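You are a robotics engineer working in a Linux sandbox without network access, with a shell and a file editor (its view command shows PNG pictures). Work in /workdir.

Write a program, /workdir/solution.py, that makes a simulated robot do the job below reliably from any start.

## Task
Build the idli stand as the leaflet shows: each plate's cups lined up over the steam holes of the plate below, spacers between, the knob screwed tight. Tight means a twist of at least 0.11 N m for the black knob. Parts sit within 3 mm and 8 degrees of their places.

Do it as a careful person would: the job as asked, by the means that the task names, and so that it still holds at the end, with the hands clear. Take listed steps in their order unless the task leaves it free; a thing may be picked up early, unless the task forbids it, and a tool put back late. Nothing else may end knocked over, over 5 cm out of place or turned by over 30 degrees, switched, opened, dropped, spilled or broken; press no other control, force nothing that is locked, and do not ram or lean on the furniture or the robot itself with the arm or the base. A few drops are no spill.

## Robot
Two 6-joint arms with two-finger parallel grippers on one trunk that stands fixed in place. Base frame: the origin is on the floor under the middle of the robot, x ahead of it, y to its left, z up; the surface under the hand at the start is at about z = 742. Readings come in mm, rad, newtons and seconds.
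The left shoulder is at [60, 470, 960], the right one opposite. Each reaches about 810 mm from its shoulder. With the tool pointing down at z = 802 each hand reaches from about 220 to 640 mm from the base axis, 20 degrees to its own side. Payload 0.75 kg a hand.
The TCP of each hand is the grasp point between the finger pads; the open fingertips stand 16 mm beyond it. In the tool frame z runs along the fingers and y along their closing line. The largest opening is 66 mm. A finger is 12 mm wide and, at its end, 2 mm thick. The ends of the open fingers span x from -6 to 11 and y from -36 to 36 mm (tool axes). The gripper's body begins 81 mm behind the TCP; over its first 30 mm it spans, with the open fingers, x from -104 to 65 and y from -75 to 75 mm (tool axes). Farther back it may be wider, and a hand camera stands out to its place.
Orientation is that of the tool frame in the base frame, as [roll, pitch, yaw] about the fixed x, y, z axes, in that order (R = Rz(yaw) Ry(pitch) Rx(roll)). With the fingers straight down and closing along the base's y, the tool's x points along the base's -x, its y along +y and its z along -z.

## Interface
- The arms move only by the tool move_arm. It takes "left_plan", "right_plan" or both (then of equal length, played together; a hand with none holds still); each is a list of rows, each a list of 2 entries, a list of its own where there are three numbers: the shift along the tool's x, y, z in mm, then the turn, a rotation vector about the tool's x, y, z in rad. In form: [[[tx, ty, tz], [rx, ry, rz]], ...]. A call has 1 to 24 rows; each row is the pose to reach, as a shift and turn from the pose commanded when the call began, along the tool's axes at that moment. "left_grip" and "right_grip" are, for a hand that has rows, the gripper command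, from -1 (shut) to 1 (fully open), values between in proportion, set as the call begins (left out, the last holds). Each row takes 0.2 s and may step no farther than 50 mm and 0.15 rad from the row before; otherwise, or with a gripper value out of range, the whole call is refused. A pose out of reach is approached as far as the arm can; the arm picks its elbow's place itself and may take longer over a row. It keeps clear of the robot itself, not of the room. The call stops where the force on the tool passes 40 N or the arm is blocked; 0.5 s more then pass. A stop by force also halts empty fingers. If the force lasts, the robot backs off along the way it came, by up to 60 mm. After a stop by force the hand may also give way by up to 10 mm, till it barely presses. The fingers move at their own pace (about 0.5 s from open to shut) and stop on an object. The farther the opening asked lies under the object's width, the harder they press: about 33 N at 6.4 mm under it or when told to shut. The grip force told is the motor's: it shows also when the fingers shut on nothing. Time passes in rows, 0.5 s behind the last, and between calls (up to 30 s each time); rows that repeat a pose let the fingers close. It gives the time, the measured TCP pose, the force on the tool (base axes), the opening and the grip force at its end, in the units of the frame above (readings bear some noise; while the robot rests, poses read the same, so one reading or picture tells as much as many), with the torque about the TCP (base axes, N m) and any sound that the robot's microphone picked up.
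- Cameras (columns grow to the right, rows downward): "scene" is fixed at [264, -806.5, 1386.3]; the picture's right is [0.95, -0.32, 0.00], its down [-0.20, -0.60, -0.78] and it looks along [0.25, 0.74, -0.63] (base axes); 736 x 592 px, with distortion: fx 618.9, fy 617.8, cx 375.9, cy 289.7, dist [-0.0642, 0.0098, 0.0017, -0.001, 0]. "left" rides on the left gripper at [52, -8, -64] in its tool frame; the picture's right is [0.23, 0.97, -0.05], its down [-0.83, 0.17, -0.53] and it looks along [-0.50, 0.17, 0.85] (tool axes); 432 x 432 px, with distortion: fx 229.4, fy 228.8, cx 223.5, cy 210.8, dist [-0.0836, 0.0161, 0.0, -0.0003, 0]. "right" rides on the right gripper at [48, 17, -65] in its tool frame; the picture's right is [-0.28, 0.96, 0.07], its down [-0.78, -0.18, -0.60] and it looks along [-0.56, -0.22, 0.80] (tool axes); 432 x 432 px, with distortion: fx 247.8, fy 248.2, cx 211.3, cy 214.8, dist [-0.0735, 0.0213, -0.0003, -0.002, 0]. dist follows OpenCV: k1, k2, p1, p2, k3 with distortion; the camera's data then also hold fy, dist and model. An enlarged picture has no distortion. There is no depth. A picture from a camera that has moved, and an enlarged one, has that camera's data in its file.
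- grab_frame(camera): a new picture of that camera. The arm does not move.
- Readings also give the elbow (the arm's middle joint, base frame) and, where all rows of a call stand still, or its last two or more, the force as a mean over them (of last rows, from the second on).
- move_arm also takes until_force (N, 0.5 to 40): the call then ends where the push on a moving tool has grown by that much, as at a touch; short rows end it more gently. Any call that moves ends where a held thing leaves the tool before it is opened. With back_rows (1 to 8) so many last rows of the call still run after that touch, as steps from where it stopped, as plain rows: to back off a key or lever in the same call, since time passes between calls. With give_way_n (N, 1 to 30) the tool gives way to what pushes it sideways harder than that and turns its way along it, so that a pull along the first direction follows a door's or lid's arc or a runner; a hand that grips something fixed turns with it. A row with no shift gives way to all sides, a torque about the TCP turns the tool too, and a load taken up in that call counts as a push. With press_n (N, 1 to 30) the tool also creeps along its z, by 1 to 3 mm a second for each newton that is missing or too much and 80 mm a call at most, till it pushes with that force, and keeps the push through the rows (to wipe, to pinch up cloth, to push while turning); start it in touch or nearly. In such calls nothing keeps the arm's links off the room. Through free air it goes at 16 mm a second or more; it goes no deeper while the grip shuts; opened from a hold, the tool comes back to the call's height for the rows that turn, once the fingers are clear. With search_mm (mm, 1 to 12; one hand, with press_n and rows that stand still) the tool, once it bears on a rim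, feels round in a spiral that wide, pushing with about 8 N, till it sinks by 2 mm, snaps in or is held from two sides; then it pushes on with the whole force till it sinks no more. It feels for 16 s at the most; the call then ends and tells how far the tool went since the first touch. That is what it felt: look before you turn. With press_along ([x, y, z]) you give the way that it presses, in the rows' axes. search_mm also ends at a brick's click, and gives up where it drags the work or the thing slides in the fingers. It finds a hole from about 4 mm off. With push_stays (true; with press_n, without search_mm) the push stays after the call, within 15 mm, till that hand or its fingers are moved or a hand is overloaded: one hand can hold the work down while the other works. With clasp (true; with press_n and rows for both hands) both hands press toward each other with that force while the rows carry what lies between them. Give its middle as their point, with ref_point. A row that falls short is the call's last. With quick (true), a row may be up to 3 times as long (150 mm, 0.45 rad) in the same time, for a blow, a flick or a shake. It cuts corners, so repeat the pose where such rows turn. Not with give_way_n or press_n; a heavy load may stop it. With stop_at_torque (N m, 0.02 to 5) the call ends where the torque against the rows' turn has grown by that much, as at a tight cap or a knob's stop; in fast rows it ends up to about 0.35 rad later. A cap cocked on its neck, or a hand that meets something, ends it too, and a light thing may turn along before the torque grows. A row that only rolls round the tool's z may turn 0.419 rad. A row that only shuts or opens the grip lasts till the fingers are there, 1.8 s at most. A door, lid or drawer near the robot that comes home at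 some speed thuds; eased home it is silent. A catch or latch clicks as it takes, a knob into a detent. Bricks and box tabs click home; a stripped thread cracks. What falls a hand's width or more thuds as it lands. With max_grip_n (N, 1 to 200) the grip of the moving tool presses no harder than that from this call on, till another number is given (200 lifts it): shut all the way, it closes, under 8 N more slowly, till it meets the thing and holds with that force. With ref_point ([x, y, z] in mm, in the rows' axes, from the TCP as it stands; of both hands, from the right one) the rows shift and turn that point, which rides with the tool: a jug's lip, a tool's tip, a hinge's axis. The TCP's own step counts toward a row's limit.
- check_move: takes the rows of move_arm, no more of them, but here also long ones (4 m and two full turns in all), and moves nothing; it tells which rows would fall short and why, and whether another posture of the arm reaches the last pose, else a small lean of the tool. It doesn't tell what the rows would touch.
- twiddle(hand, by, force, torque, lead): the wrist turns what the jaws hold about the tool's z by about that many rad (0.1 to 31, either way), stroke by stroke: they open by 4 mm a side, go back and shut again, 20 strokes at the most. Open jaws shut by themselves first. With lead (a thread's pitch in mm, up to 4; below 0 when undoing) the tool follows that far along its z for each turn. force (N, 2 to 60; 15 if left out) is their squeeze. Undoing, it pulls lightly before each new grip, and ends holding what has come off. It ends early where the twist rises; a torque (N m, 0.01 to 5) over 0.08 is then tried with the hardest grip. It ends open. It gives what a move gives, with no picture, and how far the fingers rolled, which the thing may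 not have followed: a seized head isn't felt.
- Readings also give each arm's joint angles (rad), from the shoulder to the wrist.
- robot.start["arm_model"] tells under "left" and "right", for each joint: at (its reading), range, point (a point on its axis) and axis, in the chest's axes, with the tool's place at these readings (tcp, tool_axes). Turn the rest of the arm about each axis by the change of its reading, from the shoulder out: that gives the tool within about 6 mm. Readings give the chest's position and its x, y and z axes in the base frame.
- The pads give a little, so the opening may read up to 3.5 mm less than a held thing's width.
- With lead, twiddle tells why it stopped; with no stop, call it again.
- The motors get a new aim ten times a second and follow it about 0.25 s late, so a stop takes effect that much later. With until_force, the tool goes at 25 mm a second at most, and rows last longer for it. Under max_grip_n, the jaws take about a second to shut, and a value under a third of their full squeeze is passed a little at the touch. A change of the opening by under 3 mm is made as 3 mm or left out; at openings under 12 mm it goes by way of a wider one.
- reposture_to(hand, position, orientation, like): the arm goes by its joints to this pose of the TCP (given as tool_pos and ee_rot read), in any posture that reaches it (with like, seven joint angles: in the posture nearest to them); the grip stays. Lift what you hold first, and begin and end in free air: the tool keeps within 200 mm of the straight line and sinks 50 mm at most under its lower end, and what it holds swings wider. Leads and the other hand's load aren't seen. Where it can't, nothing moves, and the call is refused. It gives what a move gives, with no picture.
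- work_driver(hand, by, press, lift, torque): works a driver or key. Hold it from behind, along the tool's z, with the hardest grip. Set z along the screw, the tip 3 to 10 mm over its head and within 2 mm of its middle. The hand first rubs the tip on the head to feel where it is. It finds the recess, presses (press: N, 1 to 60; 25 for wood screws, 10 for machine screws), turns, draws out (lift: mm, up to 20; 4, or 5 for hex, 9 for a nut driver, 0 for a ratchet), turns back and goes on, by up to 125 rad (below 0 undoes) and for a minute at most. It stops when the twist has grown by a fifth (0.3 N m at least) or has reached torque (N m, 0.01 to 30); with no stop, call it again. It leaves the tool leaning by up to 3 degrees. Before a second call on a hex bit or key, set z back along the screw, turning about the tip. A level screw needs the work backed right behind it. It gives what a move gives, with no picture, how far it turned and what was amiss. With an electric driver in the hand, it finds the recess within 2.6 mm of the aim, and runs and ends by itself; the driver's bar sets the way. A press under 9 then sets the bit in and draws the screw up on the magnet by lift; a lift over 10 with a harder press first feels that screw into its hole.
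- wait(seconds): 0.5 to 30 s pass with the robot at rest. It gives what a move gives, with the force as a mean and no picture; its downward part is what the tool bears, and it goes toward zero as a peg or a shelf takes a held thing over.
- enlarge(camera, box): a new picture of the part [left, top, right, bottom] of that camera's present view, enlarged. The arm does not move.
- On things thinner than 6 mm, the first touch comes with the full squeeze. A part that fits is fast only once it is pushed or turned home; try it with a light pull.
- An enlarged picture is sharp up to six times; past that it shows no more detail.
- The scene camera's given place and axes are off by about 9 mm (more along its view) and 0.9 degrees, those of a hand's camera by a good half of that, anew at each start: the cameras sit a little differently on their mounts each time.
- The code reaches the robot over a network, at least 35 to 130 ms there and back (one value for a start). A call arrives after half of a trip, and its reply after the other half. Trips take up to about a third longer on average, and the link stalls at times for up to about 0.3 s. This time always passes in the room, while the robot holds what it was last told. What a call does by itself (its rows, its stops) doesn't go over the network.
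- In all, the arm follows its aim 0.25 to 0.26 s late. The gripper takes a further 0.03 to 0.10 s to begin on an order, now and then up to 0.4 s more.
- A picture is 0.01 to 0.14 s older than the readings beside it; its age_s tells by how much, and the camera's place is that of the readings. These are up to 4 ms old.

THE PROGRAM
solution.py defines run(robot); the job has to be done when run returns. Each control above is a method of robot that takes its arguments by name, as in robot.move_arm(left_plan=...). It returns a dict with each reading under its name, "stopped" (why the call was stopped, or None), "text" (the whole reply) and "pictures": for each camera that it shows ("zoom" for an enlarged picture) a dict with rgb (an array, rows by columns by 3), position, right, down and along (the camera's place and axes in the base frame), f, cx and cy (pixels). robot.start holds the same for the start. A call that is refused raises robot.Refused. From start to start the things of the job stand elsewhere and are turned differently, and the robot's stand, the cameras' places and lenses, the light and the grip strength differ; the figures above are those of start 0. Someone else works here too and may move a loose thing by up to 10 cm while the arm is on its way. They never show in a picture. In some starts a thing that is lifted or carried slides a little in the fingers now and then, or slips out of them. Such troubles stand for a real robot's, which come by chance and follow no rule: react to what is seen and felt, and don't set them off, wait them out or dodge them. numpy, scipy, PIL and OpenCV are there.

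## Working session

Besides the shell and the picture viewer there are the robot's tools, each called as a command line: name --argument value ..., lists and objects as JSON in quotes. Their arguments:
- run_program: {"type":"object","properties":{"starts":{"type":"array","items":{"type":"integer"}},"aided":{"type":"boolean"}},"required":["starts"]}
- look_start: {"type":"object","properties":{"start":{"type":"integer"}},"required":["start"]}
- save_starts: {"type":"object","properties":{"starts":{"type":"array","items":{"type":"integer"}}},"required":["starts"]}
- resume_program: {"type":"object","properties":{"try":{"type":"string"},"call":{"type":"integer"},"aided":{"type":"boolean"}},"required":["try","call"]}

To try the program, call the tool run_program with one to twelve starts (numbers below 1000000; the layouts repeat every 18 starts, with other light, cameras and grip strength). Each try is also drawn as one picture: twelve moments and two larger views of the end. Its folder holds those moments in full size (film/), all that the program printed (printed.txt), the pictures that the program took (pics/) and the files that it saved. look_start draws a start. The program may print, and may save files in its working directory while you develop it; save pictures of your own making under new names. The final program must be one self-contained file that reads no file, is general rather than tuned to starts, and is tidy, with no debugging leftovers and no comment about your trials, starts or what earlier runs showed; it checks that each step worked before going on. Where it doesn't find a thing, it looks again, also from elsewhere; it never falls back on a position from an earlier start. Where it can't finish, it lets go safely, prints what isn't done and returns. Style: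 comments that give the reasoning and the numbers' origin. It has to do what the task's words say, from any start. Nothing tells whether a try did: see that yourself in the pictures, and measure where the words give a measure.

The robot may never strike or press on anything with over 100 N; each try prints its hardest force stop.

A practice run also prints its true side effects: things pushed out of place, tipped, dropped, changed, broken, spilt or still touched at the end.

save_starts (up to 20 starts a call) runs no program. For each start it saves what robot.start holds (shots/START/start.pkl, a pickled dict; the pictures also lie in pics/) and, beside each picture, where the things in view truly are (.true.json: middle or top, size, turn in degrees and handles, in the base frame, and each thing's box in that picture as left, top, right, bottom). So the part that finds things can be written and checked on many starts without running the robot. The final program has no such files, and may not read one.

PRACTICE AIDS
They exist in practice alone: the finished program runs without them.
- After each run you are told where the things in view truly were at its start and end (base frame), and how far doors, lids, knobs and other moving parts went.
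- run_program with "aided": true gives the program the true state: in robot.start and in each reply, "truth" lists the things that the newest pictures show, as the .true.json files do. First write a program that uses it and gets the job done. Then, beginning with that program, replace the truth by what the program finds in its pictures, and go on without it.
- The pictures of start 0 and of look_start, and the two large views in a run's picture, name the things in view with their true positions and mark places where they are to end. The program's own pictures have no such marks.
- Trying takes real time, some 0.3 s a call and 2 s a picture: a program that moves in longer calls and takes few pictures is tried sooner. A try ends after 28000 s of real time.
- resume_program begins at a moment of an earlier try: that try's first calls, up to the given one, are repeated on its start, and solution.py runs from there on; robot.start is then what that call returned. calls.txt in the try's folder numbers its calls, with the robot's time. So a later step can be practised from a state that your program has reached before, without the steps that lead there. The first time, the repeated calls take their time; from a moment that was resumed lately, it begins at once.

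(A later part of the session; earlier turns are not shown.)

```bash
cd /workdir && cat src/50_table.py src/70_hand.py
```

```text
# ------------------------------------------------------------------- table

RADIUS = {"plate": PLATE_RADIUS, "foot": FOOT_RADIUS, "knob": 16.0, "spacer": SPACER_RADIUS}
TOP = {"plate": HUB_HEIGHT, "knob": KNOB_HEIGHT, "spacer": SPACER_HEIGHT}

# The map of the table: cells of 2 mm over all that the arms can reach.
CELL, CORNER = 2.0, np.array([150.0, -700.0])
CELLS = CORNER + CELL * np.stack(np.mgrid[:300, :700], axis=-1)

# Clear of the robot's platform in front and of the leaflet behind.
WORKSPACE = (CELLS[..., 0] > 200) & (CELLS[..., 0] < 690) & (np.abs(CELLS[..., 1]) < 620)

# Where a hand looks the table over, as (x, y, yaw) for the left one. The views
# overlap, since the fingers hide half of each picture.
SCAN_POSES = ((270, 430, 0.0), (450, 430, 0.0), (470, 230, -0.3), (430, 50, -0.4),
              (270, 60, -0.1), (260, 250, 0.0))
SCAN_HEIGHT = 280.0
# Clears the rod by 35 mm even when the arm sags by 25.
TRAVEL_HEIGHT = 215.0


class Part:
    def __init__(self, kind, frame):
        self.kind, self.frame = kind, frame

    @property
    def place(self):
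        return self.frame[:3, 3]


class Table:
    """What lies where, and which of the table top is known to be there."""

    def __init__(self, arms):
        self.arms = arms
        self.survey = Survey(arms)
        self.parts, self.stand, self.top_plate, self.room = [], None, None, None
        # Cells seen green ever, seen green in this scan, and seen covered in this scan.
        self.top, self.bare, self.covered = np.zeros((3,) + WORKSPACE.shape, bool)

    @property
    def height(self):
        return self.survey.table

    @property
    def scale(self):
        return self.survey.scale

    def resting(self, kind, spot):
        """The origin of an upright part that stands at `spot`."""
        return np.r_[spot[:2], self.height + (kind == "plate") * CUP_DEPTH * self.scale]

    def travel(self, arm, goal, opening=None):
        """Takes an empty hand up, across and down."""
        start = arm.tool
        above = [shifted(tool, max(self.height + TRAVEL_HEIGHT - tool[2, 3], 0) * UP)
                 for tool in (start, goal)]
        arm.go(*above[int(above[0][2, 3] < start[2, 3] + 30):], goal, pace=35, opening=opening)

    def park(self, arm):
        """Out of the other arm's way, with the table's middle in view."""
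        goal = pose(pointing_down(-1.4 * arm.side, 0.55), [340, 400 * arm.side, self.height + SCAN_HEIGHT])
        if length(arm.tool[:3, 3] - goal[:3, 3]) > 40:
            self.travel(arm, goal, FULL_OPENING)

    def other(self, arm):
        return self.arms[arm is self.arms[0]]

    def nearest_arm(self, spot):
        return self.arms[int(spot[1] < 0)]

    def hover(self, arm, target, turn=0.0, height=TRAVEL_HEIGHT):
        """Brings `target` into view, from `turn` rad off the arm's direction."""
        self.park(self.other(arm))
        self.travel(arm, arm.viewpoint(target, self.height + height, arm.outward(target) + turn), FULL_OPENING)

    def tour(self):
        """Takes each arm in turn through the scan poses."""
        for arm in self.arms:
            for x, y, yaw in SCAN_POSES:
                self.travel(arm, pose(pointing_down(yaw * arm.side),
                                      [x, y * arm.side, self.height + SCAN_HEIGHT]), FULL_OPENING)
                yield arm
            self.park(arm)

    def blobs(self, arm):
        """(middle, radius, seen whole) of round things in view. Steel and black
        plastic are at least 0.2 redder (in log red / green) than the green table."""
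        view = arm.look()
        points = np.dstack([CELLS, np.full(CELLS.shape[:2], self.height + 10)])
        pixels = view.pixels(points)
        steep = unit(view.camera[:3, 3] - points)[..., 2] > 0.5
        valid = view.shows(pixels) & steep & ~arm.hides(view, pixels)
        if not valid.any():
            return []
        red = view.sample(view.redness, pixels)
        red -= np.percentile(red[valid], 25)
        self.bare |= valid & (red < 0.06)
        self.covered |= valid & (red > 0.1)
        self.top |= self.bare
        # What is cut off by the picture's border or a finger has no true middle.
        depth = CELL * ndimage.distance_transform_edt(ndimage.binary_fill_holes(valid & (red > 0.1)))
        whole = CELL * ndimage.distance_transform_edt(np.pad(valid, 1))[1:-1, 1:-1]
        found = []
        while depth.max() > 4:
            index = np.unravel_index(depth.argmax(), depth.shape)
            radius = depth[index]
            if WORKSPACE[index]:
                found.append((CELLS[index], radius, whole[index] > radius + (4 if radius < 40 else -1)))
            depth[length(CELLS - CELLS[index]) < 1.15 * radius + 6] = 0
        return found

    def sight_plate(self, arm, spot):
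        near = self.resting("plate", spot)
        view = arm.look(near, PLATE_RADIUS + 12)
        plate = find_plate(view, near, self.scale, 40)
        if plate is not None:
            # Plates cannot overlap, so one within a radius is the same one.
            gaps = [length(known[:2] - plate[:2, 3]) for known in self.survey.plates]
            self.survey.add_plate(arm, view, plate, int(np.argmin(gaps + [PLATE_RADIUS])))

    def varied_viewpoint(self, arm, spot, chance):
        """A free pose of random yaw, tilt and distance that shows `spot`."""
        for _ in range(2000):
            height, turn, tilt = chance.uniform([200, -1.5, -0.5], [300, 1.5, 0.55])
            tool = arm.viewpoint(self.resting("plate", spot), self.height + height,
                                 arm.outward(spot) + turn, [tilt])
            if 270 < tool[0, 3] < 540 and -130 < tool[1, 3] * arm.side < 420 and arm.slack(tool) > 0.15:
                return tool
        return None

    def calibrate(self):
        for arm in self.arms:
            arm.reposture(pose(pointing_down(0), [340, 440 * arm.side, self.height + SCAN_HEIGHT]))
        for arm in self.tour():
            if sum(tip[0] is arm for tip in self.survey.tips) < 4:
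                self.survey.add_fingertips(arm)
            for spot, radius, whole in self.blobs(arm):
                if whole and 56 < radius < 90:
                    self.sight_plate(arm, spot)
        self.survey.solve()
        chance = np.random.default_rng(0)
        for arm in self.arms:
            # The third and fourth plates are the other arm's: they tie the two together.
            order = np.argsort([length(plate[:2] - arm.chain.shoulder[:2]) for plate in self.survey.plates])
            for number, count in zip(order, (4, 4, 3, 2)):
                for _ in range(count):
                    spot = self.survey.plates[number][:2]
                    tool = self.varied_viewpoint(arm, spot, chance)
                    if tool is not None:
                        arm.go(tool, pace=35)
                        self.sight_plate(arm, spot)
            self.park(arm)
        return self.survey.solve()

    def examine(self, arm, kind, spot, within):
        near = self.resting(kind, spot)
        middle, radius = (near + 60 * UP, 85) if kind == "foot" else (near + 8 * UP, RADIUS[kind] + 8)
        return find_upright(arm.look(middle, radius + within), kind, near, self.scale, within)

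    def identify(self, arm, spot, radius, whole):
        eye, behind = arm.camera[:3, 3], np.r_[spot, self.height + 10]
        sight = unit(behind - eye)
        for part in self.parts:
            if length(np.cross(sight, part.place + 5 * UP - eye)) < RADIUS[part.kind] + 4:
                return None
        for kind in ("foot", "knob", "spacer"):
            if whole and 0.6 < radius / RADIUS[kind] < (1.1 if kind == "foot" else 1.4):
                frame = self.examine(arm, kind, spot, 8 + RADIUS[kind] / 4)
                if frame is not None:
                    return Part(kind, frame)
        if radius > 40:
            # A plate may lie on the table or 110 mm up the rod: search from half way.
            near = behind + 45 * sight / sight[2]
            frame = find_plate(arm.look(near, PLATE_RADIUS + 35), near, self.scale, 45)
            return None if frame is None else Part("plate", frame)
        return None

    def note_parts(self, arm):
        for blob in self.blobs(arm):
            part = self.identify(arm, *blob)
            if part is not None and all(length(part.place - known.place) > 8 for known in self.parts):
                self.parts.append(part)

    def stand_seen(self):
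        """What shows of the stand, the bare foot or else the highest level
        plate, and how many plates it holds."""
        feet = [part for part in self.parts if part.kind == "foot"]
        raised = [part for part in self.parts if part.kind == "plate"
                  and part.place[2] > self.height + 18 and lean(part.frame) < 0.08]
        if feet or not raised:
            return next(iter(feet), None), 0
        top = max(raised, key=lambda part: part.place[2])
        return top, self.tier(top.frame)

    def tier(self, plate):
        """Which plate on the rod this is, counted from 1."""
        return round(((plate[2, 3] - self.height) / self.scale - COLLAR_TOP - HUB_BELOW) / TIER) + 1

    def unexplained(self, visited):
        """The middle of the largest patch that never showed bare table and holds
        no known part. Covered patches with table all round them go first."""
        reach = np.min([length(CELLS - arm.chain.shoulder[:2]) for arm in self.arms], axis=0)
        patches = WORKSPACE & (reach < 740) & ~self.bare
        for spot, radius in visited + [(part.place[:2], RADIUS[part.kind] + 4) for part in self.parts]:
            patches &= length(CELLS - spot) > radius
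        enclosed = ndimage.binary_fill_holes(self.bare | ~self.covered)
        for cells in (patches & self.covered & enclosed, patches):
            depth = CELL * ndimage.distance_transform_edt(cells)
            if depth.max() > 4:
                return CELLS[np.unravel_index(depth.argmax(), depth.shape)]
        return None

    def scan(self, count):
        """Finds the stand and the loose parts, `count` parts being on the rod.
        While any is missing, looks closer wherever it might be."""
        self.parts, visited = [], []
        self.bare[:] = self.covered[:] = False
        for arm in self.tour():
            self.note_parts(arm)
        for turn in (0.0, 0.7, -0.7) * 4:
            stand, plates = self.stand_seen()
            missing = Counter(ORDER[max(count, 2 * plates - 1):]) \
                - Counter(part.kind for part in self.parts if part is not stand)
            spot = self.unexplained(visited)
            if spot is None or stand is not None and not missing:
                break
            arm = self.nearest_arm(spot)
            self.hover(arm, np.r_[spot, self.height + 20], turn, SCAN_HEIGHT)
            self.note_parts(arm)
            visited.append((spot, 50))
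        stand, plates = self.stand_seen()
        if stand is None:
            raise Trouble("the stand is not to be seen")
        self.parts.remove(stand)
        self.stand = Part("foot", pose(np.eye(3), self.resting("foot", stand.place)))
        self.top_plate = stand.frame if plates else None
        self.room = CELL * ndimage.distance_transform_edt(
            np.pad(ndimage.binary_fill_holes(self.top), 1))[1:-1, 1:-1]

    def room_at(self, spots):
        """How far from `spots` the table top goes on in every direction."""
        index = np.rint((np.asarray(spots)[..., :2] - CORNER) / CELL).astype(int)
        return self.room[tuple(np.moveaxis(np.clip(index, 0, np.array(self.room.shape) - 1), -1, 0))]

    def obstacles(self, but=()):
        """Upright cylinders round all that stands here: rows of x, y, radius, top."""
        rows = [[*part.place[:2], RADIUS[part.kind], part.place[2] + TOP[part.kind]]
                for part in self.parts if part not in but]
        if self.stand not in but:
            x, y, z = self.stand.place
            rows += [[x, y, FOOT_RADIUS, z + 12], [x, y, 25, z + ROD_TOP]]
            if self.top_plate is not None:
                rows.append([x, y, PLATE_RADIUS, self.top_plate[2, 3] + HUB_HEIGHT])
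        return np.reshape(rows, (-1, 4))


# ---------------------------------------------------------------- handling

def track(arm, kind, frame, scale, spread):
    """A part's pose from close by, from a guess good to some mm and 0.2 rad."""
    view = arm.look(apply(frame, 8 * UP), RADIUS[kind] + 14)
    outline = scale * outline_of(kind, bearing(apply(inverse(frame), view.camera[:3, 3])))
    pixels = view.pixels(apply(frame, outline[:, 0]))
    behind_fingers = arm.hides(view, pixels) & (length(outline[:, 0, :2]) > 20)
    outline = outline[view.shows(pixels) & ~behind_fingers]
    if len(outline) < 40:
        return None
    spread = np.multiply(spread, [1, 1, 1, 1, 1, kind != "spacer"])
    found, agreement = view.fit(outline, frame, spread, 5)
    if agreement < 0.6:
        # In the fingers a part can turn about its own axis and about the closing line.
        closing = frame[:3, :3].T @ arm.tool[:3, 1]
        steps = [np.arange(-0.24, 0.25, 0.06) if doubt else [0.0] for doubt in spread[4:]]
        guesses = [frame @ pose(rot(pitch * closing) @ rot_z(yaw), np.zeros(3))
                   for pitch, yaw in itertools.product(*steps)]
        reach = 5 * view.per_mm(frame[:3, 3])
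        placed = [apply(guess, outline) for guess in guesses]
        promise = [view.agreement(one, view.best_shift(one, reach)[None])[0] for one in placed]
        fits = [view.fit(outline, guesses[index], spread, 5) for index in np.argsort(promise)[-4:]]
        found, agreement = max(fits + [(found, agreement)], key=lambda fit: fit[1])
    return found if agreement > 0.45 else None


class Load:
    """A part in a hand. `held` is its pose in the tool's frame."""

    def __init__(self, table, arm, part):
        self.table, self.arm, self.part = table, arm, part
        self.held = inverse(arm.tool) @ part.frame

    @property
    def frame(self):
        return self.arm.tool @ self.held

    def tool_for(self, frame):
        return frame @ inverse(self.held)

    def check(self):
        """Measures anew how the part sits, for it may slide at any time."""
        kind = self.part.kind
        if self.arm.opening < 3:
            raise Trouble(f"the {kind} is not in the hand")
        if kind != "foot":
            frame = track(self.arm, kind, self.frame, self.table.scale, [3, 3, 2, 0.1, 0.1, 0.1])
            if frame is None:
                raise Trouble(f"the {kind} does not sit in the hand as it should")
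            self.held = inverse(self.arm.tool) @ frame

    def carry(self, target):
        """To 20 to 45 mm above `target`. The load stays as low as what lies on
        its way allows, so that it has not far to fall should it slip."""
        table, kind = self.table, self.part.kind
        start, end = self.arm.tool, self.tool_for(target)
        tools = [start] + self.arm.path(start, end, 12.0)
        places = np.array([(tool @ self.held)[:3, 3] for tool in tools])
        obstacles = table.obstacles([self.part])
        gaps = length(places[:, None, :2] - obstacles[:, :2]) - obstacles[:, 2]
        # The load has to clear what is beside it; the hand's body, which begins
        # 35 mm higher at the least, what is within 110 mm.
        floor = np.maximum(np.where(gaps < max(RADIUS[kind], 25) + 15, obstacles[:, 3], 0),
                           np.where(gaps < 110, obstacles[:, 3] - 35, 0)).max(axis=1, initial=table.height)
        levels = floor + (kind == "plate") * CUP_DEPTH
        levels[-1] = max(levels[-1], target[2, 3])
        levels = np.minimum(np.maximum.accumulate(levels), np.maximum.accumulate(levels[::-1])[::-1])
        # 25 mm for the sag, and 17 to spare.
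        levels = ndimage.maximum_filter1d(levels, 5) + 42
        self.arm.go(*[shifted(tool, (level - place[2]) * UP)
                      for tool, place, level in zip(tools, places, levels)], pace=18)

    def set_down(self, target):
        """Lowers the part until the table bears it, and lets go."""
        arm, goal = self.arm, self.tool_for(target)
        arm.settle(shifted(goal, 14 * UP), across=2, upright=4)
        arm.lower(shifted(goal, -UP), step=3)
        self.part.frame = pose(rot_z(bearing(self.frame[:, 0])), np.r_[self.frame[:2, 3], target[2, 3]])
        arm.grip(APPROACH_OPENING[self.part.kind])
        arm.rise(70)
```

```bash
cd /workdir && cat dev/pl.sh; for r in 023_start2 024_start4; do echo == $r; grep -v '^\s*$' runs/$r/printed.txt | cut -c1-150 | head -70; done
```

```text
#!/bin/bash
# pl.sh run pattern [n]: printed log from pattern on
grep -v '^\s*$' /workdir/runs/$1/printed.txt | grep -A400 -m1 -E "$2" | awk '/twist ->/{printf "%s ",$NF; next}{print}' | sed 's/  */ /g' | cut -c1-${4:-230} | head -${3:-30}
== 023_start2
676s v3   knob_on_hub -> [-0.46  0.75  4.94] 0.84
676s v3   inspect -> right count 8 [341.67 -32.79 848.23] lean [-0.05 -0.54] yaw -150.2 z/s 112.2 [0.48 0.83 0.84 0.82]
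676s v3 screw =========== 
684s v3   lower -> True gap [-0.2  -0.49 -0.62] lag -3.1 tilt 0.00 turn 0.05 slack 0.47 w 49.9
686s v3   lower -> True gap [0.19 0.14 0.27] lag -3.1 tilt 0.00 turn 0.05 slack 0.47 w 49.9
818s v3   twist -> 0.017
818s v3   twist -> 0.028
825s v3   twist -> 0.103
828s v3   twist -> 0.084
831s v3   twist -> 0.103
834s v3   twist -> 0.152
836s v3   twist -> 0.141
839s v3   twist -> 0.151
842s v3   twist -> 0.230
845s v3   twist -> 0.243
845s v3   tighten -> 0.208
859s v7   knob_on_hub -> [-0.39  0.41  0.67] 0.81
859s v7   inspect -> right count 8 [344.54 -30.07 847.79] lean [-0.05  0.3 ] yaw -34.2 z/s 111.8 [0.35 0.15 0.81 0.80]
859s v7   screw -> twist 0.208 gap 0.7
== 024_start4
700s v1   knob_on_hub -> [-0.49 -0.42  6.71] 0.80
700s v1   inspect -> right count 8 [437.81 -78.42 848.5 ] lean [0.18 0.27] yaw -178.8 z/s 112.0 [0.80 0.28 0.22 0.44]
700s v1 screw =========== 
706s v1   lower -> True gap [ 0.67 -0.96 -1.14] lag -7.2 tilt 0.00 turn -0.03 slack 0.37 w 50.0
709s v1   lower -> True gap [ 0.6  -0.84  0.36] lag -4.0 tilt 0.00 turn -0.03 slack 0.37 w 50.0
862s v3   knob_on_hub -> [-0.48 -0.22  1.55] 0.82
862s v3   inspect -> right count 8 [445.61 -82.02 848.32] lean [-0.27  0.76] yaw 175.7 z/s 111.8 [0.13 0.81 0.82 0.82]
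862s v3   screw -> twist 0.000 gap 1.5
862s v3 screw =========== 
872s v3   lower -> True gap [1.03 1.71 0.62] lag -4.7 tilt 0.00 turn -0.37 slack 0.36 w 49.7
874s v3   lower -> True gap [-0.09 -0.05 -1.84] lag -21.1 tilt 0.00 turn -0.37 slack 0.35 w 49.7
906s v3   twist -> 0.050
906s v3   twist -> 0.022
913s v3   twist -> 0.132
916s v3   twist -> 0.157
919s v3   twist -> 0.166
921s v3   twist -> 0.188
924s v3   twist -> 0.200
927s v3   twist -> 0.177
930s v3   twist -> 0.227
932s v3   twist -> 0.235
932s v3   tighten -> 0.191
944s v5   knob_on_hub -> [-0.49 -0.04  0.42] 0.75
944s v5   inspect -> right count 8 [446.51 -81.03 848.42] lean [-0.1   0.29] yaw 174.4 z/s 111.9 [0.74 0.75 0.19 0.10]
944s v5   screw -> twist 0.191 gap 0.4
```

```bash
cd /workdir && cat src/60_plan.py src/30_parts.py
```

```text
# ---------------------------------------------------------------- planning

# Height of the fingertips over a part's origin: plates go by the hub, the stand
# by its rod, and the knob deep enough for its whole head to lie on the pads.
GRIP_HEIGHT = {"plate": 1.5, "spacer": 5.0, "knob": 9.5, "foot": 88.0}
# Opening on the way down: 6 mm or more to spare on each side.
APPROACH_OPENING = {"plate": 34.0, "spacer": 30.0, "knob": 44.0, "foot": 34.0}
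# Costs count 1 for something that had better be avoided.
IMPOSSIBLE = 5.0


def hand_shape(arm, opening):
    """Points on the hand's outside, from the data sheet and pictures of it."""
    fingers = [[x, side * (opening / 2 + y), z] for side in (-1, 1)
               for xs, y, z in (((-2, 4, 10), 2, 16), ((-7, 4, 14), 8, 0), ((-18, 0, 20), 16, -25),
                                ((-30, 0, 30), 28, -55)) for x in xs]
    rail = [[x, y, -80] for x in (-30, 25) for y in (-77, -40, 0, 40, 77)]
    bracket = [[x, y, z] for x, z in ((-70, -105), (-104, -98), (-118, -125)) for y in (-25, 25)]
    wrist = [[x, y, z] for x in (-38, 30) for y in (-30, 30) for z in (-130, -170, -210)]
    camera = arm.mount[:3, 3] + [[x, y, 0] for x in (-8, 16) for y in (-14, 14)]
    return np.vstack([fingers, rail, bracket, wrist, camera])


class Planner:
    """Chooses arms, grips and places. With the fingers straight down an arm
    reaches 560 mm from its shoulder, and each 0.1 rad of tilt adds 22 mm."""

    def __init__(self, table):
        self.table = table
        self.failed_grips = []

    def hardship(self, arm, tool, shape, obstacles, lift):
        """Cost of a tool pose, and of the way `lift` mm up from it."""
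        slack = min(arm.slack(tool), arm.slack(shifted(tool, lift * UP)))
        if slack < 0:
            return np.inf
        points = apply(tool, shape)
        heights = points[:, 2] - self.table.height
        gaps = np.maximum(length(points[:, None, :2] - obstacles[:, :2]) - obstacles[:, 2],
                          points[:, None, 2] - obstacles[:, 3])
        gap = min(gaps.min(initial=99), heights[shape[:, 2] < -40].min())
        # The leaflet stands behind the parts and leans back by 0.45 mm per mm.
        ground = points[:, :2] - np.outer(0.4 * heights, [1, 0])
        unknown = (ground[:, 0] > 590) & (self.table.room_at(ground) < 10) | (np.abs(points[:, 1]) > 570)
        turn = wrap(bearing(tool[:, 1]) - np.pi / 2 - arm.outward(tool[:3, 3]))
        failures = sum(length(failed[:3, 3] - tool[:3, 3]) < 30 and length(rotvec(inverse(failed) @ tool)) < 0.3
                       for failed in self.failed_grips)
        return (4 * max(0.2 - slack, 0) + (max(10 - gap, 0) / 5)**2 + 0.5 * unknown.sum() + failures
                + 0.1 * turn**2 + 0.5 * (np.pi - lean(tool))**2)

    def allowed(self, arm, tool):
        """Near the robot's platform the controller may hold the hand back."""
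        if tool[0, 3] > 310:
            return True
        self.table.park(self.table.other(arm))
        return arm.reaches(shifted(tool, [-6, 0, -5]))

    def grips(self, arm, part, tilts=np.arange(-0.3, 0.75, 0.1), point=TIP):
        """Tool poses that take a part with `point` of the tool on its axis."""
        yaws = arm.outward(part.place) + np.radians(np.arange(-120, 121, 10))
        height = GRIP_HEIGHT[part.kind]
        if part.kind == "knob":
            yaws = bearing(part.frame[:, 0]) + np.arange(8) * LOBE
        if part.kind == "foot" and self.table.top_plate is not None:
            height = np.clip(self.table.top_plate[2, 3] - self.table.height + 30, height,
                             (ROD_TOP - 14) * self.table.scale)
        slant = pose(rot(np.cross(UP, part.frame[:3, 2])), part.place)
        # A tilted fingertip dips one corner, 4.7 mm from its middle.
        return [slant @ tool_at((height + 4.7 * abs(np.sin(tilt))) * UP, yaw, tilt, point)
                for tilt in tilts for yaw in yaws]

    def grip_on_rod(self, part, **choices):
        """The best (arm, tool pose) for a part that is on the rod."""
        obstacles = self.table.obstacles([self.table.stand])
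        ways = [(self.hardship(arm, tool, hand_shape(arm, 44), obstacles, 30), arm, tool)
                for arm in self.table.arms for tool in self.grips(arm, part, **choices)]
        cost, arm, tool = min(ways, key=lambda way: way[0])
        if cost > IMPOSSIBLE:
            raise Trouble(f"no arm gets at the {part.kind} on the rod")
        return arm, tool

    def transfer(self, part, targets, onto_stand=False):
        """The best way to take a part to one of the poses `targets`, as
        (arm, tool pose at the part, target), or None."""
        table, best, least = self.table, None, IMPOSSIBLE
        here = table.obstacles([part])
        there = table.obstacles([part, table.stand] if onto_stand else [part])
        for arm in table.arms:
            shape = hand_shape(arm, APPROACH_OPENING[part.kind])
            tools = self.grips(arm, part)
            costs = [self.hardship(arm, tool, shape, here, 90) for tool in tools]
            for index in np.argsort(costs):
                if costs[index] > least:
                    break
                goals = [target @ inverse(part.frame) @ tools[index] for target in targets]
                totals = [costs[index] + self.hardship(arm, goal, shape, there, 35) for goal in goals]
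                end = int(np.argmin(totals))
                if totals[end] < least and self.allowed(arm, tools[index]) and self.allowed(arm, goals[end]):
                    best, least = (arm, tools[index], targets[end]), totals[end]
        return best

    def tilt_needed(self, spots, spare=0.0):
        """For each arm, about the tilt with which it reaches `spots`."""
        return np.array([np.maximum(length(spots[..., :2] - arm.chain.shoulder[:2]) + spare - 560, 0) / 220
                         for arm in self.table.arms])

    @staticmethod
    def in_the_way(part, sites):
        """Too near the finished stack for the hand to get at the part."""
        least = {"plate": 158.0, "spacer": 112.0, "knob": 150.0}[part.kind]
        return length(sites[..., :2] - part.place[:2]) < least

    def site(self):
        """Where to build. Screwing takes an upright hand, which mostly cannot
        reach the foot where it stands; parts in the way or out of reach cost
        a move more."""
        table = self.table
        sites = CELLS[::5, ::5].reshape(-1, 2)
        sites = np.vstack([table.stand.place[:2],
                           sites[(table.room_at(sites) > 70) & (sites[:, 0] > 280) & (sites[:, 0] < 500)]])
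        at_site = self.tilt_needed(sites, np.r_[10, np.full(len(sites) - 1, 25)])
        costs = np.where(at_site.min(axis=0) > 0, np.inf, 0.0)
        costs[1:] += (1.0 if table.top_plate is None else 4.0) + length(sites[1:] - sites[0]) / 1000
        for part in table.parts:
            tilt = np.maximum(at_site, self.tilt_needed(part.place)[:, None]).min(axis=0)
            direct = (tilt <= 0.6) & ~self.in_the_way(part, sites)
            costs += np.where(direct, tilt**2, 1.0)
        return sites[costs.argmin()]

    def free_spots(self, part, site):
        """Places for a part from which an upright hand can take it to `site`,
        the best first and some way apart."""
        table = self.table
        spots = CELLS[::5, ::5].reshape(-1, 2)
        obstacles = table.obstacles([part])
        gaps = (length(spots[:, None] - obstacles[:, :2]) - obstacles[:, 2]).min(axis=1) - RADIUS[part.kind]
        tilts = self.tilt_needed(spots, 15)
        onward = np.maximum(tilts, self.tilt_needed(site, 25)[:, None]).min(axis=0)
        hither = np.maximum(tilts, self.tilt_needed(part.place)[:, None]).min(axis=0)
        nearest = np.min([length(spots - arm.chain.shoulder[:2]) for arm in table.arms], axis=0)
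        costs = onward + hither**2 + np.maximum(45 - gaps, 0) / 100 \
            + length(spots - part.place[:2]) / 1000
        costs[(gaps < 18) | (length(spots - site) < 175) | (nearest < 230) | (spots[:, 0] < 250)
              | (np.abs(spots[:, 1]) > 460) | (table.room_at(spots) < RADIUS[part.kind] + 15)] = np.inf
        chosen = []
        while len(chosen) < 5 and np.isfinite(costs.min()):
            chosen.append(spots[costs.argmin()])
            costs[length(spots - chosen[-1]) < 50] = np.inf
        return chosen

# ------------------------------------------------------------------- parts
# Proportions measured in enlarged pictures, for a plate 148 mm across. A set
# is some percent larger or smaller as a whole; the survey measures by how much.

PLATE_RADIUS, CUP_DEPTH, HUB_HEIGHT, HUB_BELOW = 74.0, 11.0, 10.0, 3.0
SPACER_RADIUS, SPACER_HEIGHT = 9.0, 16.0
KNOB_RADIUS, KNOB_HEIGHT, NECK_RADIUS, NECK_HEIGHT = 15.15, 27.0, 10.0, 10.0
LOBE = np.pi / 4
FOOT_RADIUS, COLLAR_TOP, ROD_RADIUS, ROD_TOP, THREAD_LENGTH = 54.0, 22.0, 3.0, 137.0, 15.2
TIER = HUB_BELOW + HUB_HEIGHT + SPACER_HEIGHT
# The knob slips this far over the rod before its thread takes.
KNOB_LEAD_IN = 10.5

# The leaflet's order. Each plate is turned by 60 degrees against the one below,
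# which puts its three cups over that one's three groups of steam holes.
ORDER = ("plate", "spacer", "plate", "spacer", "plate", "spacer", "plate", "knob")
THIRD = 2 * np.pi / 3

# A plate's frame lies on top of its sheet, x towards a group of steam holes.
# Nine steam holes, and last the mouth of the hub's bore.
HOLES = np.array([rot_z(np.radians(group + angle)) @ [radius, 0, 0] for group in (0, 120, 240)
                  for radius, angle in ((40, 0), (56, 9), (56, -9))] + [HUB_HEIGHT * UP])

# The middle of a fingertip's end edge, in the tool's frame, fingers shut.
TIP = np.array([3.7, 0.0, 15.8])


def fingertip_outline(side):
    """The end edge of a finger and the two edges that run back from it."""
    near, far = np.array([4.7, 0, 0]), np.array([-4.7, 0, 0])
    outer = near + [0, 1.4 * side, 0]
    return np.vstack([line(near, far), line(outer, outer + [4.4, 8 * side, -20]),
                      line(far, far + [-4.2, 1.2 * side, -12])])


def match_holes(view, spots, guess, scale, tolerance):
    """Fits the hole pattern to dark spots, from a guess that is good to
    `tolerance` mm. Returns the plate's pose and the number of holes matched."""
    per_mm, model = view.per_mm(guess[:3, 3]), HOLES * scale
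    for allowed in (tolerance * per_mm, max(per_mm, 1.5), max(0.3 * per_mm, 0.8)):
        gaps = length(view.pixels(apply(guess, model))[:, None] - spots)
        hit = gaps.min(axis=1, initial=np.inf) < allowed
        if hit.sum() < 5:
            return guess, 0
        seen = spots[gaps.argmin(axis=1)[hit]]
        step = least_squares(
            lambda x: np.r_[(view.pixels(apply(nudged(guess, x), model[hit])) - seen).ravel(),
                            x[:3] / 100, x[3:]],
            np.zeros(6), loss="soft_l1", f_scale=0.3, x_scale=[1, 1, 1, .02, .02, .02]).x
        guess = nudged(guess, step)
    return guess, hit.sum()


def find_plate(view, near, scale, within):
    """The pose of a plate whose middle shows within `within` mm of `near`, or
    None. Any three spots that form a hole group's triangle propose one, and
    the triangle's side, which is 17.6 mm, gives its distance."""
    eye = view.camera[:3, 3]
    spots = view.dark_spots(4.8 * view.per_mm(near))
    flat = view.on_level(spots, near[2])
    close = length(flat - near) < within + PLATE_RADIUS
    spots, flat = spots[close], flat[close]
    sides = length(flat[:, None] - flat) / (17.6 * scale)
    paired = np.abs(sides - 1) < 0.3
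    best, most = None, 5
    for first in range(len(flat)):
        for others in itertools.combinations(np.flatnonzero(paired[first]), 2):
            outward = unit(flat[list(others)].mean(axis=0) - flat[first])
            size = (sides[first, others].sum() + sides[others]) / 3
            middle = eye + (flat[first] - eye) / size - 40 * scale * outward
            if not paired[others] or length(np.cross(unit(near - eye), middle - eye)) > within + 10:
                continue
            found, count = match_holes(view, spots, pose(rot_z(bearing(outward)), middle), scale, 8)
            if count > most and lean(found) < 0.5:
                best, most = found, count
            if most >= 9:
                return best
    return best


def lobes(angle):
    return KNOB_RADIUS + 0.72 * np.cos(8 * angle)


def outline_of(kind, towards):
    """The edges of an upright part that show from the bearing `towards`. The
    part's frame lies in the middle of its underside."""
    front = (towards - 1.3, towards + 1.3)
    if kind == "plate":
        return np.vstack([ring(2.5, 0, 10, hole) for hole in HOLES[:9]]
                         + [ring(26.8, 0, 20, -1.04 * hole) for hole in HOLES[:9:3]]
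                         + [ring(PLATE_RADIUS, 4.0, 72), ring(3.8, HUB_HEIGHT, 24)])
    if kind == "spacer":
        return np.vstack([ring(SPACER_RADIUS, SPACER_HEIGHT), ring(4.8, SPACER_HEIGHT, 20),
                          ring(SPACER_RADIUS, 0, 12, span=front)])
    if kind == "rod":
        return np.vstack([flanks(2.9, -THREAD_LENGTH, -1.2, towards), ring(2.0, 0, 16),
                          ring(2.9, -THREAD_LENGTH, 10, span=front)])
    if kind == "knob":
        return np.vstack([ring(lobes, 23.8, 96), ring(lobes, NECK_HEIGHT, span=front),
                          ring(lambda angle: 0.82 * lobes(angle), KNOB_HEIGHT, 40)])
    return np.vstack([ring(FOOT_RADIUS, 3.0, 64), ring(9.0, COLLAR_TOP, 20),
                      flanks(ROD_RADIUS, COLLAR_TOP, ROD_TOP, towards)])


def find_upright(view, kind, near, scale, within):
    """The pose of a part that stands within `within` mm of `near`, or None."""
    if kind == "plate":
        return find_plate(view, near, scale, within)
    towards = bearing(view.camera[:3, 3] - near)
    yaws, turn = (np.arange(4) * LOBE / 4, 0.2) if kind == "knob" else ([0.0], 0.0)
    fits = [view.fit(scale * outline_of(kind, towards - yaw), pose(rot_z(yaw), near),
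                     [30, 30, 0, 0, 0, turn], within) for yaw in yaws]
    frame, agreement = max(fits, key=lambda fit: fit[1])
    return frame if agreement > 0.55 else None


def spacer_evidence(view, hub, scale):
    """How much better a spacer on a hub's top fits the picture than the bare
    top does. The far sixth of each ring is left out: the rod hides it."""
    towards = bearing(view.camera[:3, 3] - hub)
    front, most = towards + np.array([-1.3, 1.3]), towards + np.array([-2.6, 2.6])
    spacer = np.vstack([ring(SPACER_RADIUS, SPACER_HEIGHT, 40, span=most), ring(3.8, 15, 12, span=front),
                        flanks(SPACER_RADIUS, 0, SPACER_HEIGHT, towards, 10)])
    bare = np.vstack([ring(7, 0, 24, span=most), ring(3.8, 0, 24, span=(towards - 2, towards + 2))])
    frame, spread = pose(np.eye(3), hub), [2, 2, 0, 0, 0, 0]
    return view.fit(scale * spacer, frame, spread, 1.5)[1] - view.fit(scale * bare, frame, spread, 0.5)[1]


def knob_on_hub(view, hub, scale):
    """Pose and agreement of the knob, some mm above a hub's top."""
    towards = bearing(view.camera[:3, 3] - hub)
    fits = [view.fit(scale * outline_of("knob", towards - yaw), pose(rot_z(yaw), hub + 2 * UP),
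                     [0.7, 0.7, 5, 0, 0, 0.2], 4) for yaw in np.arange(4) * LOBE / 4]
    return max(fits, key=lambda fit: fit[1])
```

```bash
cd /workdir && grep -nE 'screw|wind_back|tighten|balance' runs/024_start4/steps.txt | sed 's/  */ /g' | cut -c1-170 | head -60; cat src/10_geom.py | sed -n 60,130p
```

```text
11:710.2 r grip<screw 4 tip [434.5 -81.5 874.9] ax [ 0.1 -0. ] yaw 134.3 lead [ 1 -5 -4 1 -2 5] F [3.3, 3.6, 5.3] w 26.2 
12:711.0 r bear_down<screw 1 tip [434.5 -81.4 874.9] ax [ 0.1 -0. ] yaw 134.3 lead [ 0 -5 -2 0 0 0] F [4.9, 4.0, 5.5] w 26.2 
13:718.7 r roll<screw 23 tip [438.9 -74.7 874.3] ax [0.2 0. ] yaw -20.4 lead [-1 -8 1 1 1 6] F [2.1, 2.5, 4.0] w 26.2 
14:719.5 r bear_down<balance 1 tip [439. -74.6 874.3] ax [ 0.2 -0. ] yaw -20.5 lead [ 0 -19 -11 1 0 -2] F [2.9, 3.0, 0.6] w 26.2 
15:721.1 r grip<wind_back 4 tip [439.5 -75.1 874.3] ax [ 0.3 -0.2] yaw -20.5 lead [ 0 -21 -8 4 -2 -2] F [1.6, 0.9, 0.0] w 50.2 
16:724.9 r roll<wind_back 16 tip [441.4 -76.2 874.3] ax [0.3 0.1] yaw -65.8 lead [ 0 -20 -9 0 1 -7] F [2.2, 2.6, 0.3] w 50.2 
17:726.7 r grip<screw 4 tip [441.4 -76.8 875.7] ax [ 0.1 -0. ] yaw -65.4 lead [ 1 -20 -5 0 -7 1] F [-10.9, -12.4, 0.2] w 26.2 
18:727.5 r bear_down<screw 1 tip [441.8 -76.8 875.4] ax [0.2 0. ] yaw -65.3 lead [ 0 -5 -3 0 2 2] F [2.8, 3.6, 8.9] w 26.2 
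19:737.9 r roll<screw 46 tip [439.1 -74.5 874.4] ax [ 0.1 -0.2] yaw -20.5 lead [-1 -9 1 2 -2 4] F [4.8, 3.8, 7.0] w 26.2 
20:738.7 r bear_down<balance 1 tip [438.7 -74.9 874.6] ax [-0.1 -0.2] yaw -20.4 lead [ 1 -19 -10 -1 -3 2] F [-10.3, -10.6, -1.3] w 26.2 
21:740.3 r grip<wind_back 4 tip [439.3 -75.2 874.7] ax [ 0.1 -0.4] yaw -20.5 lead [ 0 -21 -8 2 -5 0] F [-5.2, -7.0, -3.1] w 50.2 
22:744.1 r roll<wind_back 16 tip [442. -75.7 874.4] ax [ 0.3 -0. ] yaw -66.0 lead [ 0 -20 -9 0 3 -8] F [2.5, 3.1, 0.2] w 50.2 
23:745.7 r grip<screw 4 tip [441.8 -76.8 874.3] ax [ 0.1 -0.3] yaw -65.5 lead [ 1 -21 -8 1 -2 0] F [-1.1, -0.8, -0.8] w 26.2 
24:746.6 r bear_down<screw 1 tip [442.1 -76.7 874.1] ax [ 0.1 -0.3] yaw -65.5 lead [ 0 -6 -1 0 -1 0] F [4.9, 4.3, 11.0] w 26.2 
25:758.8 r roll<screw 46 tip [439.3 -75. 873.1] ax [-0.1 -0.4] yaw -20.4 lead [ 0 -8 0 -2 -3 6] F [3.1, 3.8, 5.9] w 26.2 
26:759.6 r bear_down<balance 1 tip [439.2 -75.2 873.3] ax [-0.2 -0.5] yaw -20.5 lead [ 0 -20 -9 1 -3 -1] F [-4.0, -4.1, -0.4] w 26.2 
27:761.2 r grip<wind_back 4 tip [439.7 -75.6 873.1] ax [-0. -0.6] yaw -20.5 lead [ 0 -21 -9 4 -3 -2] F [0.8, -0.1, -1.1] w 50.2 
28:765.0 r roll<wind_back 16 tip [442.4 -76.8 873.9] ax [ 0.2 -0.4] yaw -65.8 lead [ 0 -19 -8 4 1 -8] F [1.6, 0.8, -1.3] w 50.2 
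29:766.6 r grip<screw 4 tip [442.5 -77.2 873.9] ax [ 0. -0.4] yaw -65.5 lead [ 1 -20 -7 3 -1 0] F [-3.9, -5.2, 1.0] w 26.2 
30:767.4 r bear_down<screw 1 tip [442.8 -77.1 873.7] ax [ 0.1 -0.3] yaw -65.5 lead [ 1 -3 -6 -1 5 1] F [7.8, 7.9, 10.7] w 26.2 
31:779.8 r roll<screw 46 tip [440.1 -75.7 872.8] ax [-0.3 -0.5] yaw -20.5 lead [ 2 -8 0 -3 -4 7] F [-0.4, -0.8, 1.6] w 26.2 
32:780.8 r bear_down<balance 1 tip [439.9 -76. 872.9] ax [-0.3 -0.6] yaw -20.5 lead [ 0 -19 -10 1 -2 0] F [-2.2, -2.1, 1.4] w 26.2 
33:782.4 r grip<wind_back 4 tip [441. -76.2 872.9] ax [-0.2 -0.8] yaw -20.6 lead [ 0 -22 -6 5 -4 -2] F [1.6, 1.8, -0.2] w 50.2 
34:786.4 r roll<wind_back 16 tip [443. -77.4 872.7] ax [-0.1 -0.5] yaw -65.6 lead [ 0 -20 -9 2 2 -3] F [-6.1, -6.6, -1.9] w 50.2 
35:788.0 r grip<screw 4 tip [444.1 -78.2 873.9] ax [-0.1 -0.5] yaw -65.6 lead [ 2 -21 -5 2 -2 0] F [7.6, 7.0, 3.2] w 26.2 
36:788.8 r bear_down<screw 1 tip [444.1 -78.3 873.8] ax [-0.1 -0.5] yaw -65.6 lead [ 0 -5 -4 0 1 0] F [4.7, 5.5, 6.5] w 26.2 
37:800.8 r roll<screw 46 tip [442.6 -75.7 872.5] ax [-0. -0.5] yaw -20.8 lead [ 0 -8 -2 1 4 4] F [9.8, 10.6, 9.4] w 26.2 
38:801.6 r bear_down<balance 1 tip [442.4 -76. 872.7] ax [-0. -0.5] yaw -20.8 lead [ 0 -18 -14 0 1 0] F [-6.2, -6.0, 0.7] w 26.2 
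39:803.2 r grip<wind_back 4 tip [442.6 -76.6 872.7] ax [ 0.1 -0.6] yaw -20.8 lead [ 0 -17 -14 4 0 -1] F [2.0, 0.7, -0.3] w 50.2 
40:807.0 r roll<wind_back 16 tip [445.2 -77.4 874.4] ax [ 0.1 -0.4] yaw -66.2 lead [ 0 -18 -7 1 -2 -8] F [-1.3, -1.7, -0.9] w 50.2 
41:808.6 r grip<screw 4 tip [445.5 -78.2 874.4] ax [ 0. -0.4] yaw -65.8 lead [ 2 -18 -8 0 -3 1] F [-9.5, -10.5, -0.3] w 26.2 
42:809.4 r bear_down<screw 1 tip [445.8 -78.2 874.2] ax [ 0. -0.4] yaw -65.9 lead [ 0 -6 -1 0 0 -2] F [0.9, 0.8, 7.2] w 26.2 
43:821.0 r roll<screw 46 tip [443.5 -75.3 873. ] ax [-0. -0.3] yaw -20.6 lead [ 0 -9 0 -2 1 9] F [8.7, 9.5, 5.9] w 26.2 
44:821.8 r bear_down<balance 1 tip [443.1 -75.7 873.1] ax [-0. -0.4] yaw -20.5 lead [ -1 -18 -13 2 -1 0] F [-5.1, -6.4, -5.3] w 26.2 
45:823.4 r grip<wind_back 4 tip [444. -74.9 873.1] ax [ 0.1 -0.2] yaw -20.6 lead [ 0 -19 -12 1 4 0] F [8.9, 10.5, 1.2] w 50.2 
46:827.3 r roll<wind_back 16 tip [447.1 -75.9 876. ] ax [ 0.3 -0.1] yaw -65.8 lead [ 0 -19 -1 2 -3 -4] F [6.0, 5.6, 1.8] w 50.2 
47:828.9 r grip<screw 4 tip [447.7 -76.8 876. ] ax [ 0.3 -0.1] yaw -65.8 lead [ 2 -18 -3 2 -2 -2] F [4.7, 4.7, 4.2] w 25.7 
48:829.7 r bear_down<screw 1 tip [447.8 -76.8 875.9] ax [ 0.3 -0.1] yaw -65.8 lead [ 0 -5 -2 0 0 0] F [2.8, 1.9, 7.5] w 25.7 
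49:844.1 r roll<screw 46 tip [447.2 -74.9 875.5] ax [0.4 0. ] yaw -20.7 lead [ 2 -9 3 -1 0 12] F [4.4, 4.2, 6.7] w 25.7 
50:844.9 r bear_down<balance 1 tip [447.7 -75.2 875.3] ax [0.4 0.1] yaw -20.8 lead [ 1 -18 -14 -1 4 -1] F [-5.2, -6.6, -3.9] w 25.7 
51:846.5 r grip<wind_back 4 tip [448. -75.8 877.5] ax [0.4 0. ] yaw -20.8 lead [ 2 -18 -8 0 -5 -1] F [-6.7, -6.7, -1.4] w 49.7 
52:850.3 r roll<wind_back 16 tip [450.4 -76.9 877.3] ax [0.6 0.1] yaw -66.0 lead [ 1 -18 -7 2 -1 -5] F [2.0, 2.2, 0.6] w 49.7 
53:851.1 r bear_down<balance 1 tip [450.3 -77. 877.3] ax [0.6 0.2] yaw -65.8 lead [ 0 -18 -15 -1 3 3] F [-5.5, -5.8, -2.1] w 49.7 
54:852.5 r grip<screw 4 tip [450.3 -77. 877.3] ax [0.6 0.2] yaw -65.8 lead [ 0 -18 -15 -1 3 3] F [-5.7, -5.3, -2.1] w 49.7 
55:854.3 r rise<screw 6 tip [452. -75.1 922.5] ax [0.8 0.5] yaw -65.6 lead [ 0 -17 -21 -1 8 2] F [-6.4, -6.7, -3.2] w 49.7 
70:875.7 r grip<screw 4 tip [441.5 -83.7 867.1] ax [-0.4 -0.2] yaw 114.3 lead [ -1 -35 -5 -2 1 1] F [0.9, 1.1, 0.3] w 26.2 
71:876.5 r bear_down<screw 1 tip [441.7 -83.6 866.9] ax [-0.4 -0.2] yaw 114.3 lead [ 0 -6 -1 0 0 0] F [3.9, 4.3, 8.8] w 26.2 
72:881.1 r roll<screw 20 tip [446.6 -78.3 866.4] ax [-0.3 -0.1] yaw -21.5 lead [ 0 -6 -2 0 3 5] F [-2.6, -3.9, 2.7] w 26.2 
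73:881.9 r bear_down<balance 1 tip [446.7 -78.3 866.6] ax [-0.3 -0.1] yaw -21.5 lead [ 0 -20 -10 0 -1 -1] F [2.6, 1.7, 2.9] w 26.2 
74:883.5 r grip<wind_back 4 tip [447.1 -78.8 866.6] ax [-0.2 -0.2] yaw -21.5 lead [ 0 -19 -11 3 0 -2] F [3.9, 2.5, -0.5] w 50.2 
75:887.3 r roll<wind_back 16 tip [449.1 -80. 866.7] ax [-0.2 -0. ] yaw -66.8 lead [ 0 -19 -11 0 2 -7] F [2.2, 2.8, 0.3] w 50.2 
76:888.9 r grip<screw 4 tip [449.1 -80.5 866.7] ax [-0.2 -0. ] yaw -66.7 lead [ 1 -18 -13 1 2 -3] F [-8.9, -9.8, 0.2] w 26.2 
77:889.7 r bear_down<screw 1 tip [449.4 -80.4 866.6] ax [-0. 0.1] yaw -66.7 lead [ 0 -3 -6 0 5 -1] F [8.9, 9.0, 9.7] w 26.2 
78:899.4 r roll<screw 46 tip [441. -81.1 865.8] ax [-0.4 -0.2] yaw 77.0 lead [0 0 0 0 0 0] F [-1.8, -2.0, 1.6] w 26.2 stopped in row 9 (right hand): the torque grew by th
79:900.2 r bear_down<balance 1 tip [441. -81.1 866. ] ax [-0.4 -0.2] yaw 77.3 lead [ 0 -20 -9 0 -2 4] F [8.3, 9.6, -1.2] w 26.2 
80:901.8 r grip<wind_back 4 tip [441.5 -80.7 867.2] ax [-0.3 0. ] yaw 77.7 lead [ 1 -18 -9 -1 0 12] F [7.6, 7.7, -2.4] w 50.2 
81:904.2 r roll<wind_back 9 tip [450.7 -81.3 869.9] ax [0.1 0.2] yaw -102.3 lead [ 1 -18 1 2 -2 12] F [0.3, -0.2, -3.7] w 50.2 
82:905.0 r roll<tighten 1 tip [450.6 -80.9 869.9] ax [0.1 0.2] yaw -97.7 lead [ 1 -18 1 1 -2 13] F [2.0, 2.2, -3.2] w 50.2 
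83:906.2 r roll<tighten 3 tip [450.3 -80.2 870.1] ax [0. 0.4] yaw -101.8 lead [ 0 -18 2 -2 -1 21] F [2.2, 2.6, -3.5] w 50.2 
84:911.0 r grip<tighten 4 tip [451. -81.2 870.2] ax [0.1 0.3] yaw -102.2 lead [ 1 -19 2 1 -2 14] F [5.9, 6.8, 0.0] w 26.2 

def unit(vectors):
    return vectors / np.maximum(length(vectors), 1e-9)[..., None]


def wrap(angle, period=2 * np.pi):
    return (angle + period / 2) % period - period / 2


def bearing(vector):
    return np.arctan2(vector[1], vector[0])


def lean(frame):
    """Angle between a frame's z axis and the vertical."""
    return np.arccos(np.clip(frame[2, 2], -1, 1))


def pointing_down(yaw, tilt=0.0):
    """Tool axes for fingers that point down and by `tilt` towards the bearing
    `yaw`. The closing line stays level; the camera looks towards `yaw`."""
    return rot_z(yaw) @ rot_y(np.pi - tilt)


class Chain:
    """One arm's kinematics: waist, shoulder, elbow and a spherical wrist.
    Lengths and joint ranges come from the robot's arm model."""

    def __init__(self, start, hand):
        model = start["arm_model"][hand]
        shoulder, elbow, wrist = np.array(model["point"])[[1, 3, 5]]
        self.shoulder = shoulder + start["chest position"]
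        self.upper = length(elbow - shoulder)
        self.fore = length(wrist - elbow)
        self.hand = length(model["tcp"] - wrist)
        # The upper arm is cranked: it leans more than its joint angle says.
        self.crank = np.arccos((elbow - shoulder)[2] / self.upper) - model["at"][1]
        self.ranges = np.array(model["range"])[[0, 1, 3, 4, 5, 6]]

    def forward(self, q):
        waist = rot_z(q[0])
        fore = waist @ rot_y(q[1] + q[2])
        tool = fore @ rot_z(q[3]) @ rot_y(q[4]) @ rot_z(q[5])
        elbow = self.shoulder + self.upper * (waist @ rot_y(q[1] + self.crank))[:, 2]
        return pose(tool, elbow + self.fore * fore[:, 2] + self.hand * tool[:, 2])

    def joints(self, tool, least_bend=0.0):
        """Elbow-up joint angles. Out of reach, the wrist stays short of its
        place, with the elbow bent by `least_bend`."""
        wrist = tool[:3, 3] - self.hand * tool[:3, 2] - self.shoulder
        cosine = (wrist @ wrist - self.upper**2 - self.fore**2) / (2 * self.upper * self.fore)
        bend = max(np.arccos(np.clip(cosine, -1, 1)), least_bend)
        upper = np.arctan2(length(wrist[:2]), wrist[2]) - np.arctan2(
            self.fore * np.sin(bend), self.upper + self.fore * np.cos(bend))
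        waist = bearing(wrist)
        rest = (rot_z(waist) @ rot_y(upper + bend)).T @ tool[:3, :3]
        return np.array([waist, upper - self.crank, bend + self.crank,
                         np.arctan2(rest[1, 2], rest[0, 2]),
                         np.arccos(np.clip(rest[2, 2], -1, 1)),
                         np.arctan2(rest[2, 1], -rest[2, 0])])

    def slack(self, q):
        """How far (rad) the joints are from their ends and from the singular
        postures, a straight elbow and a straight wrist."""
        ends = min((q - self.ranges[:, 0]).min(), (self.ranges[:, 1] - q).min())
        return min(ends - 0.1, q[2] - self.crank - 0.35, q[4] * np.cos(q[3]) - 0.15)
```

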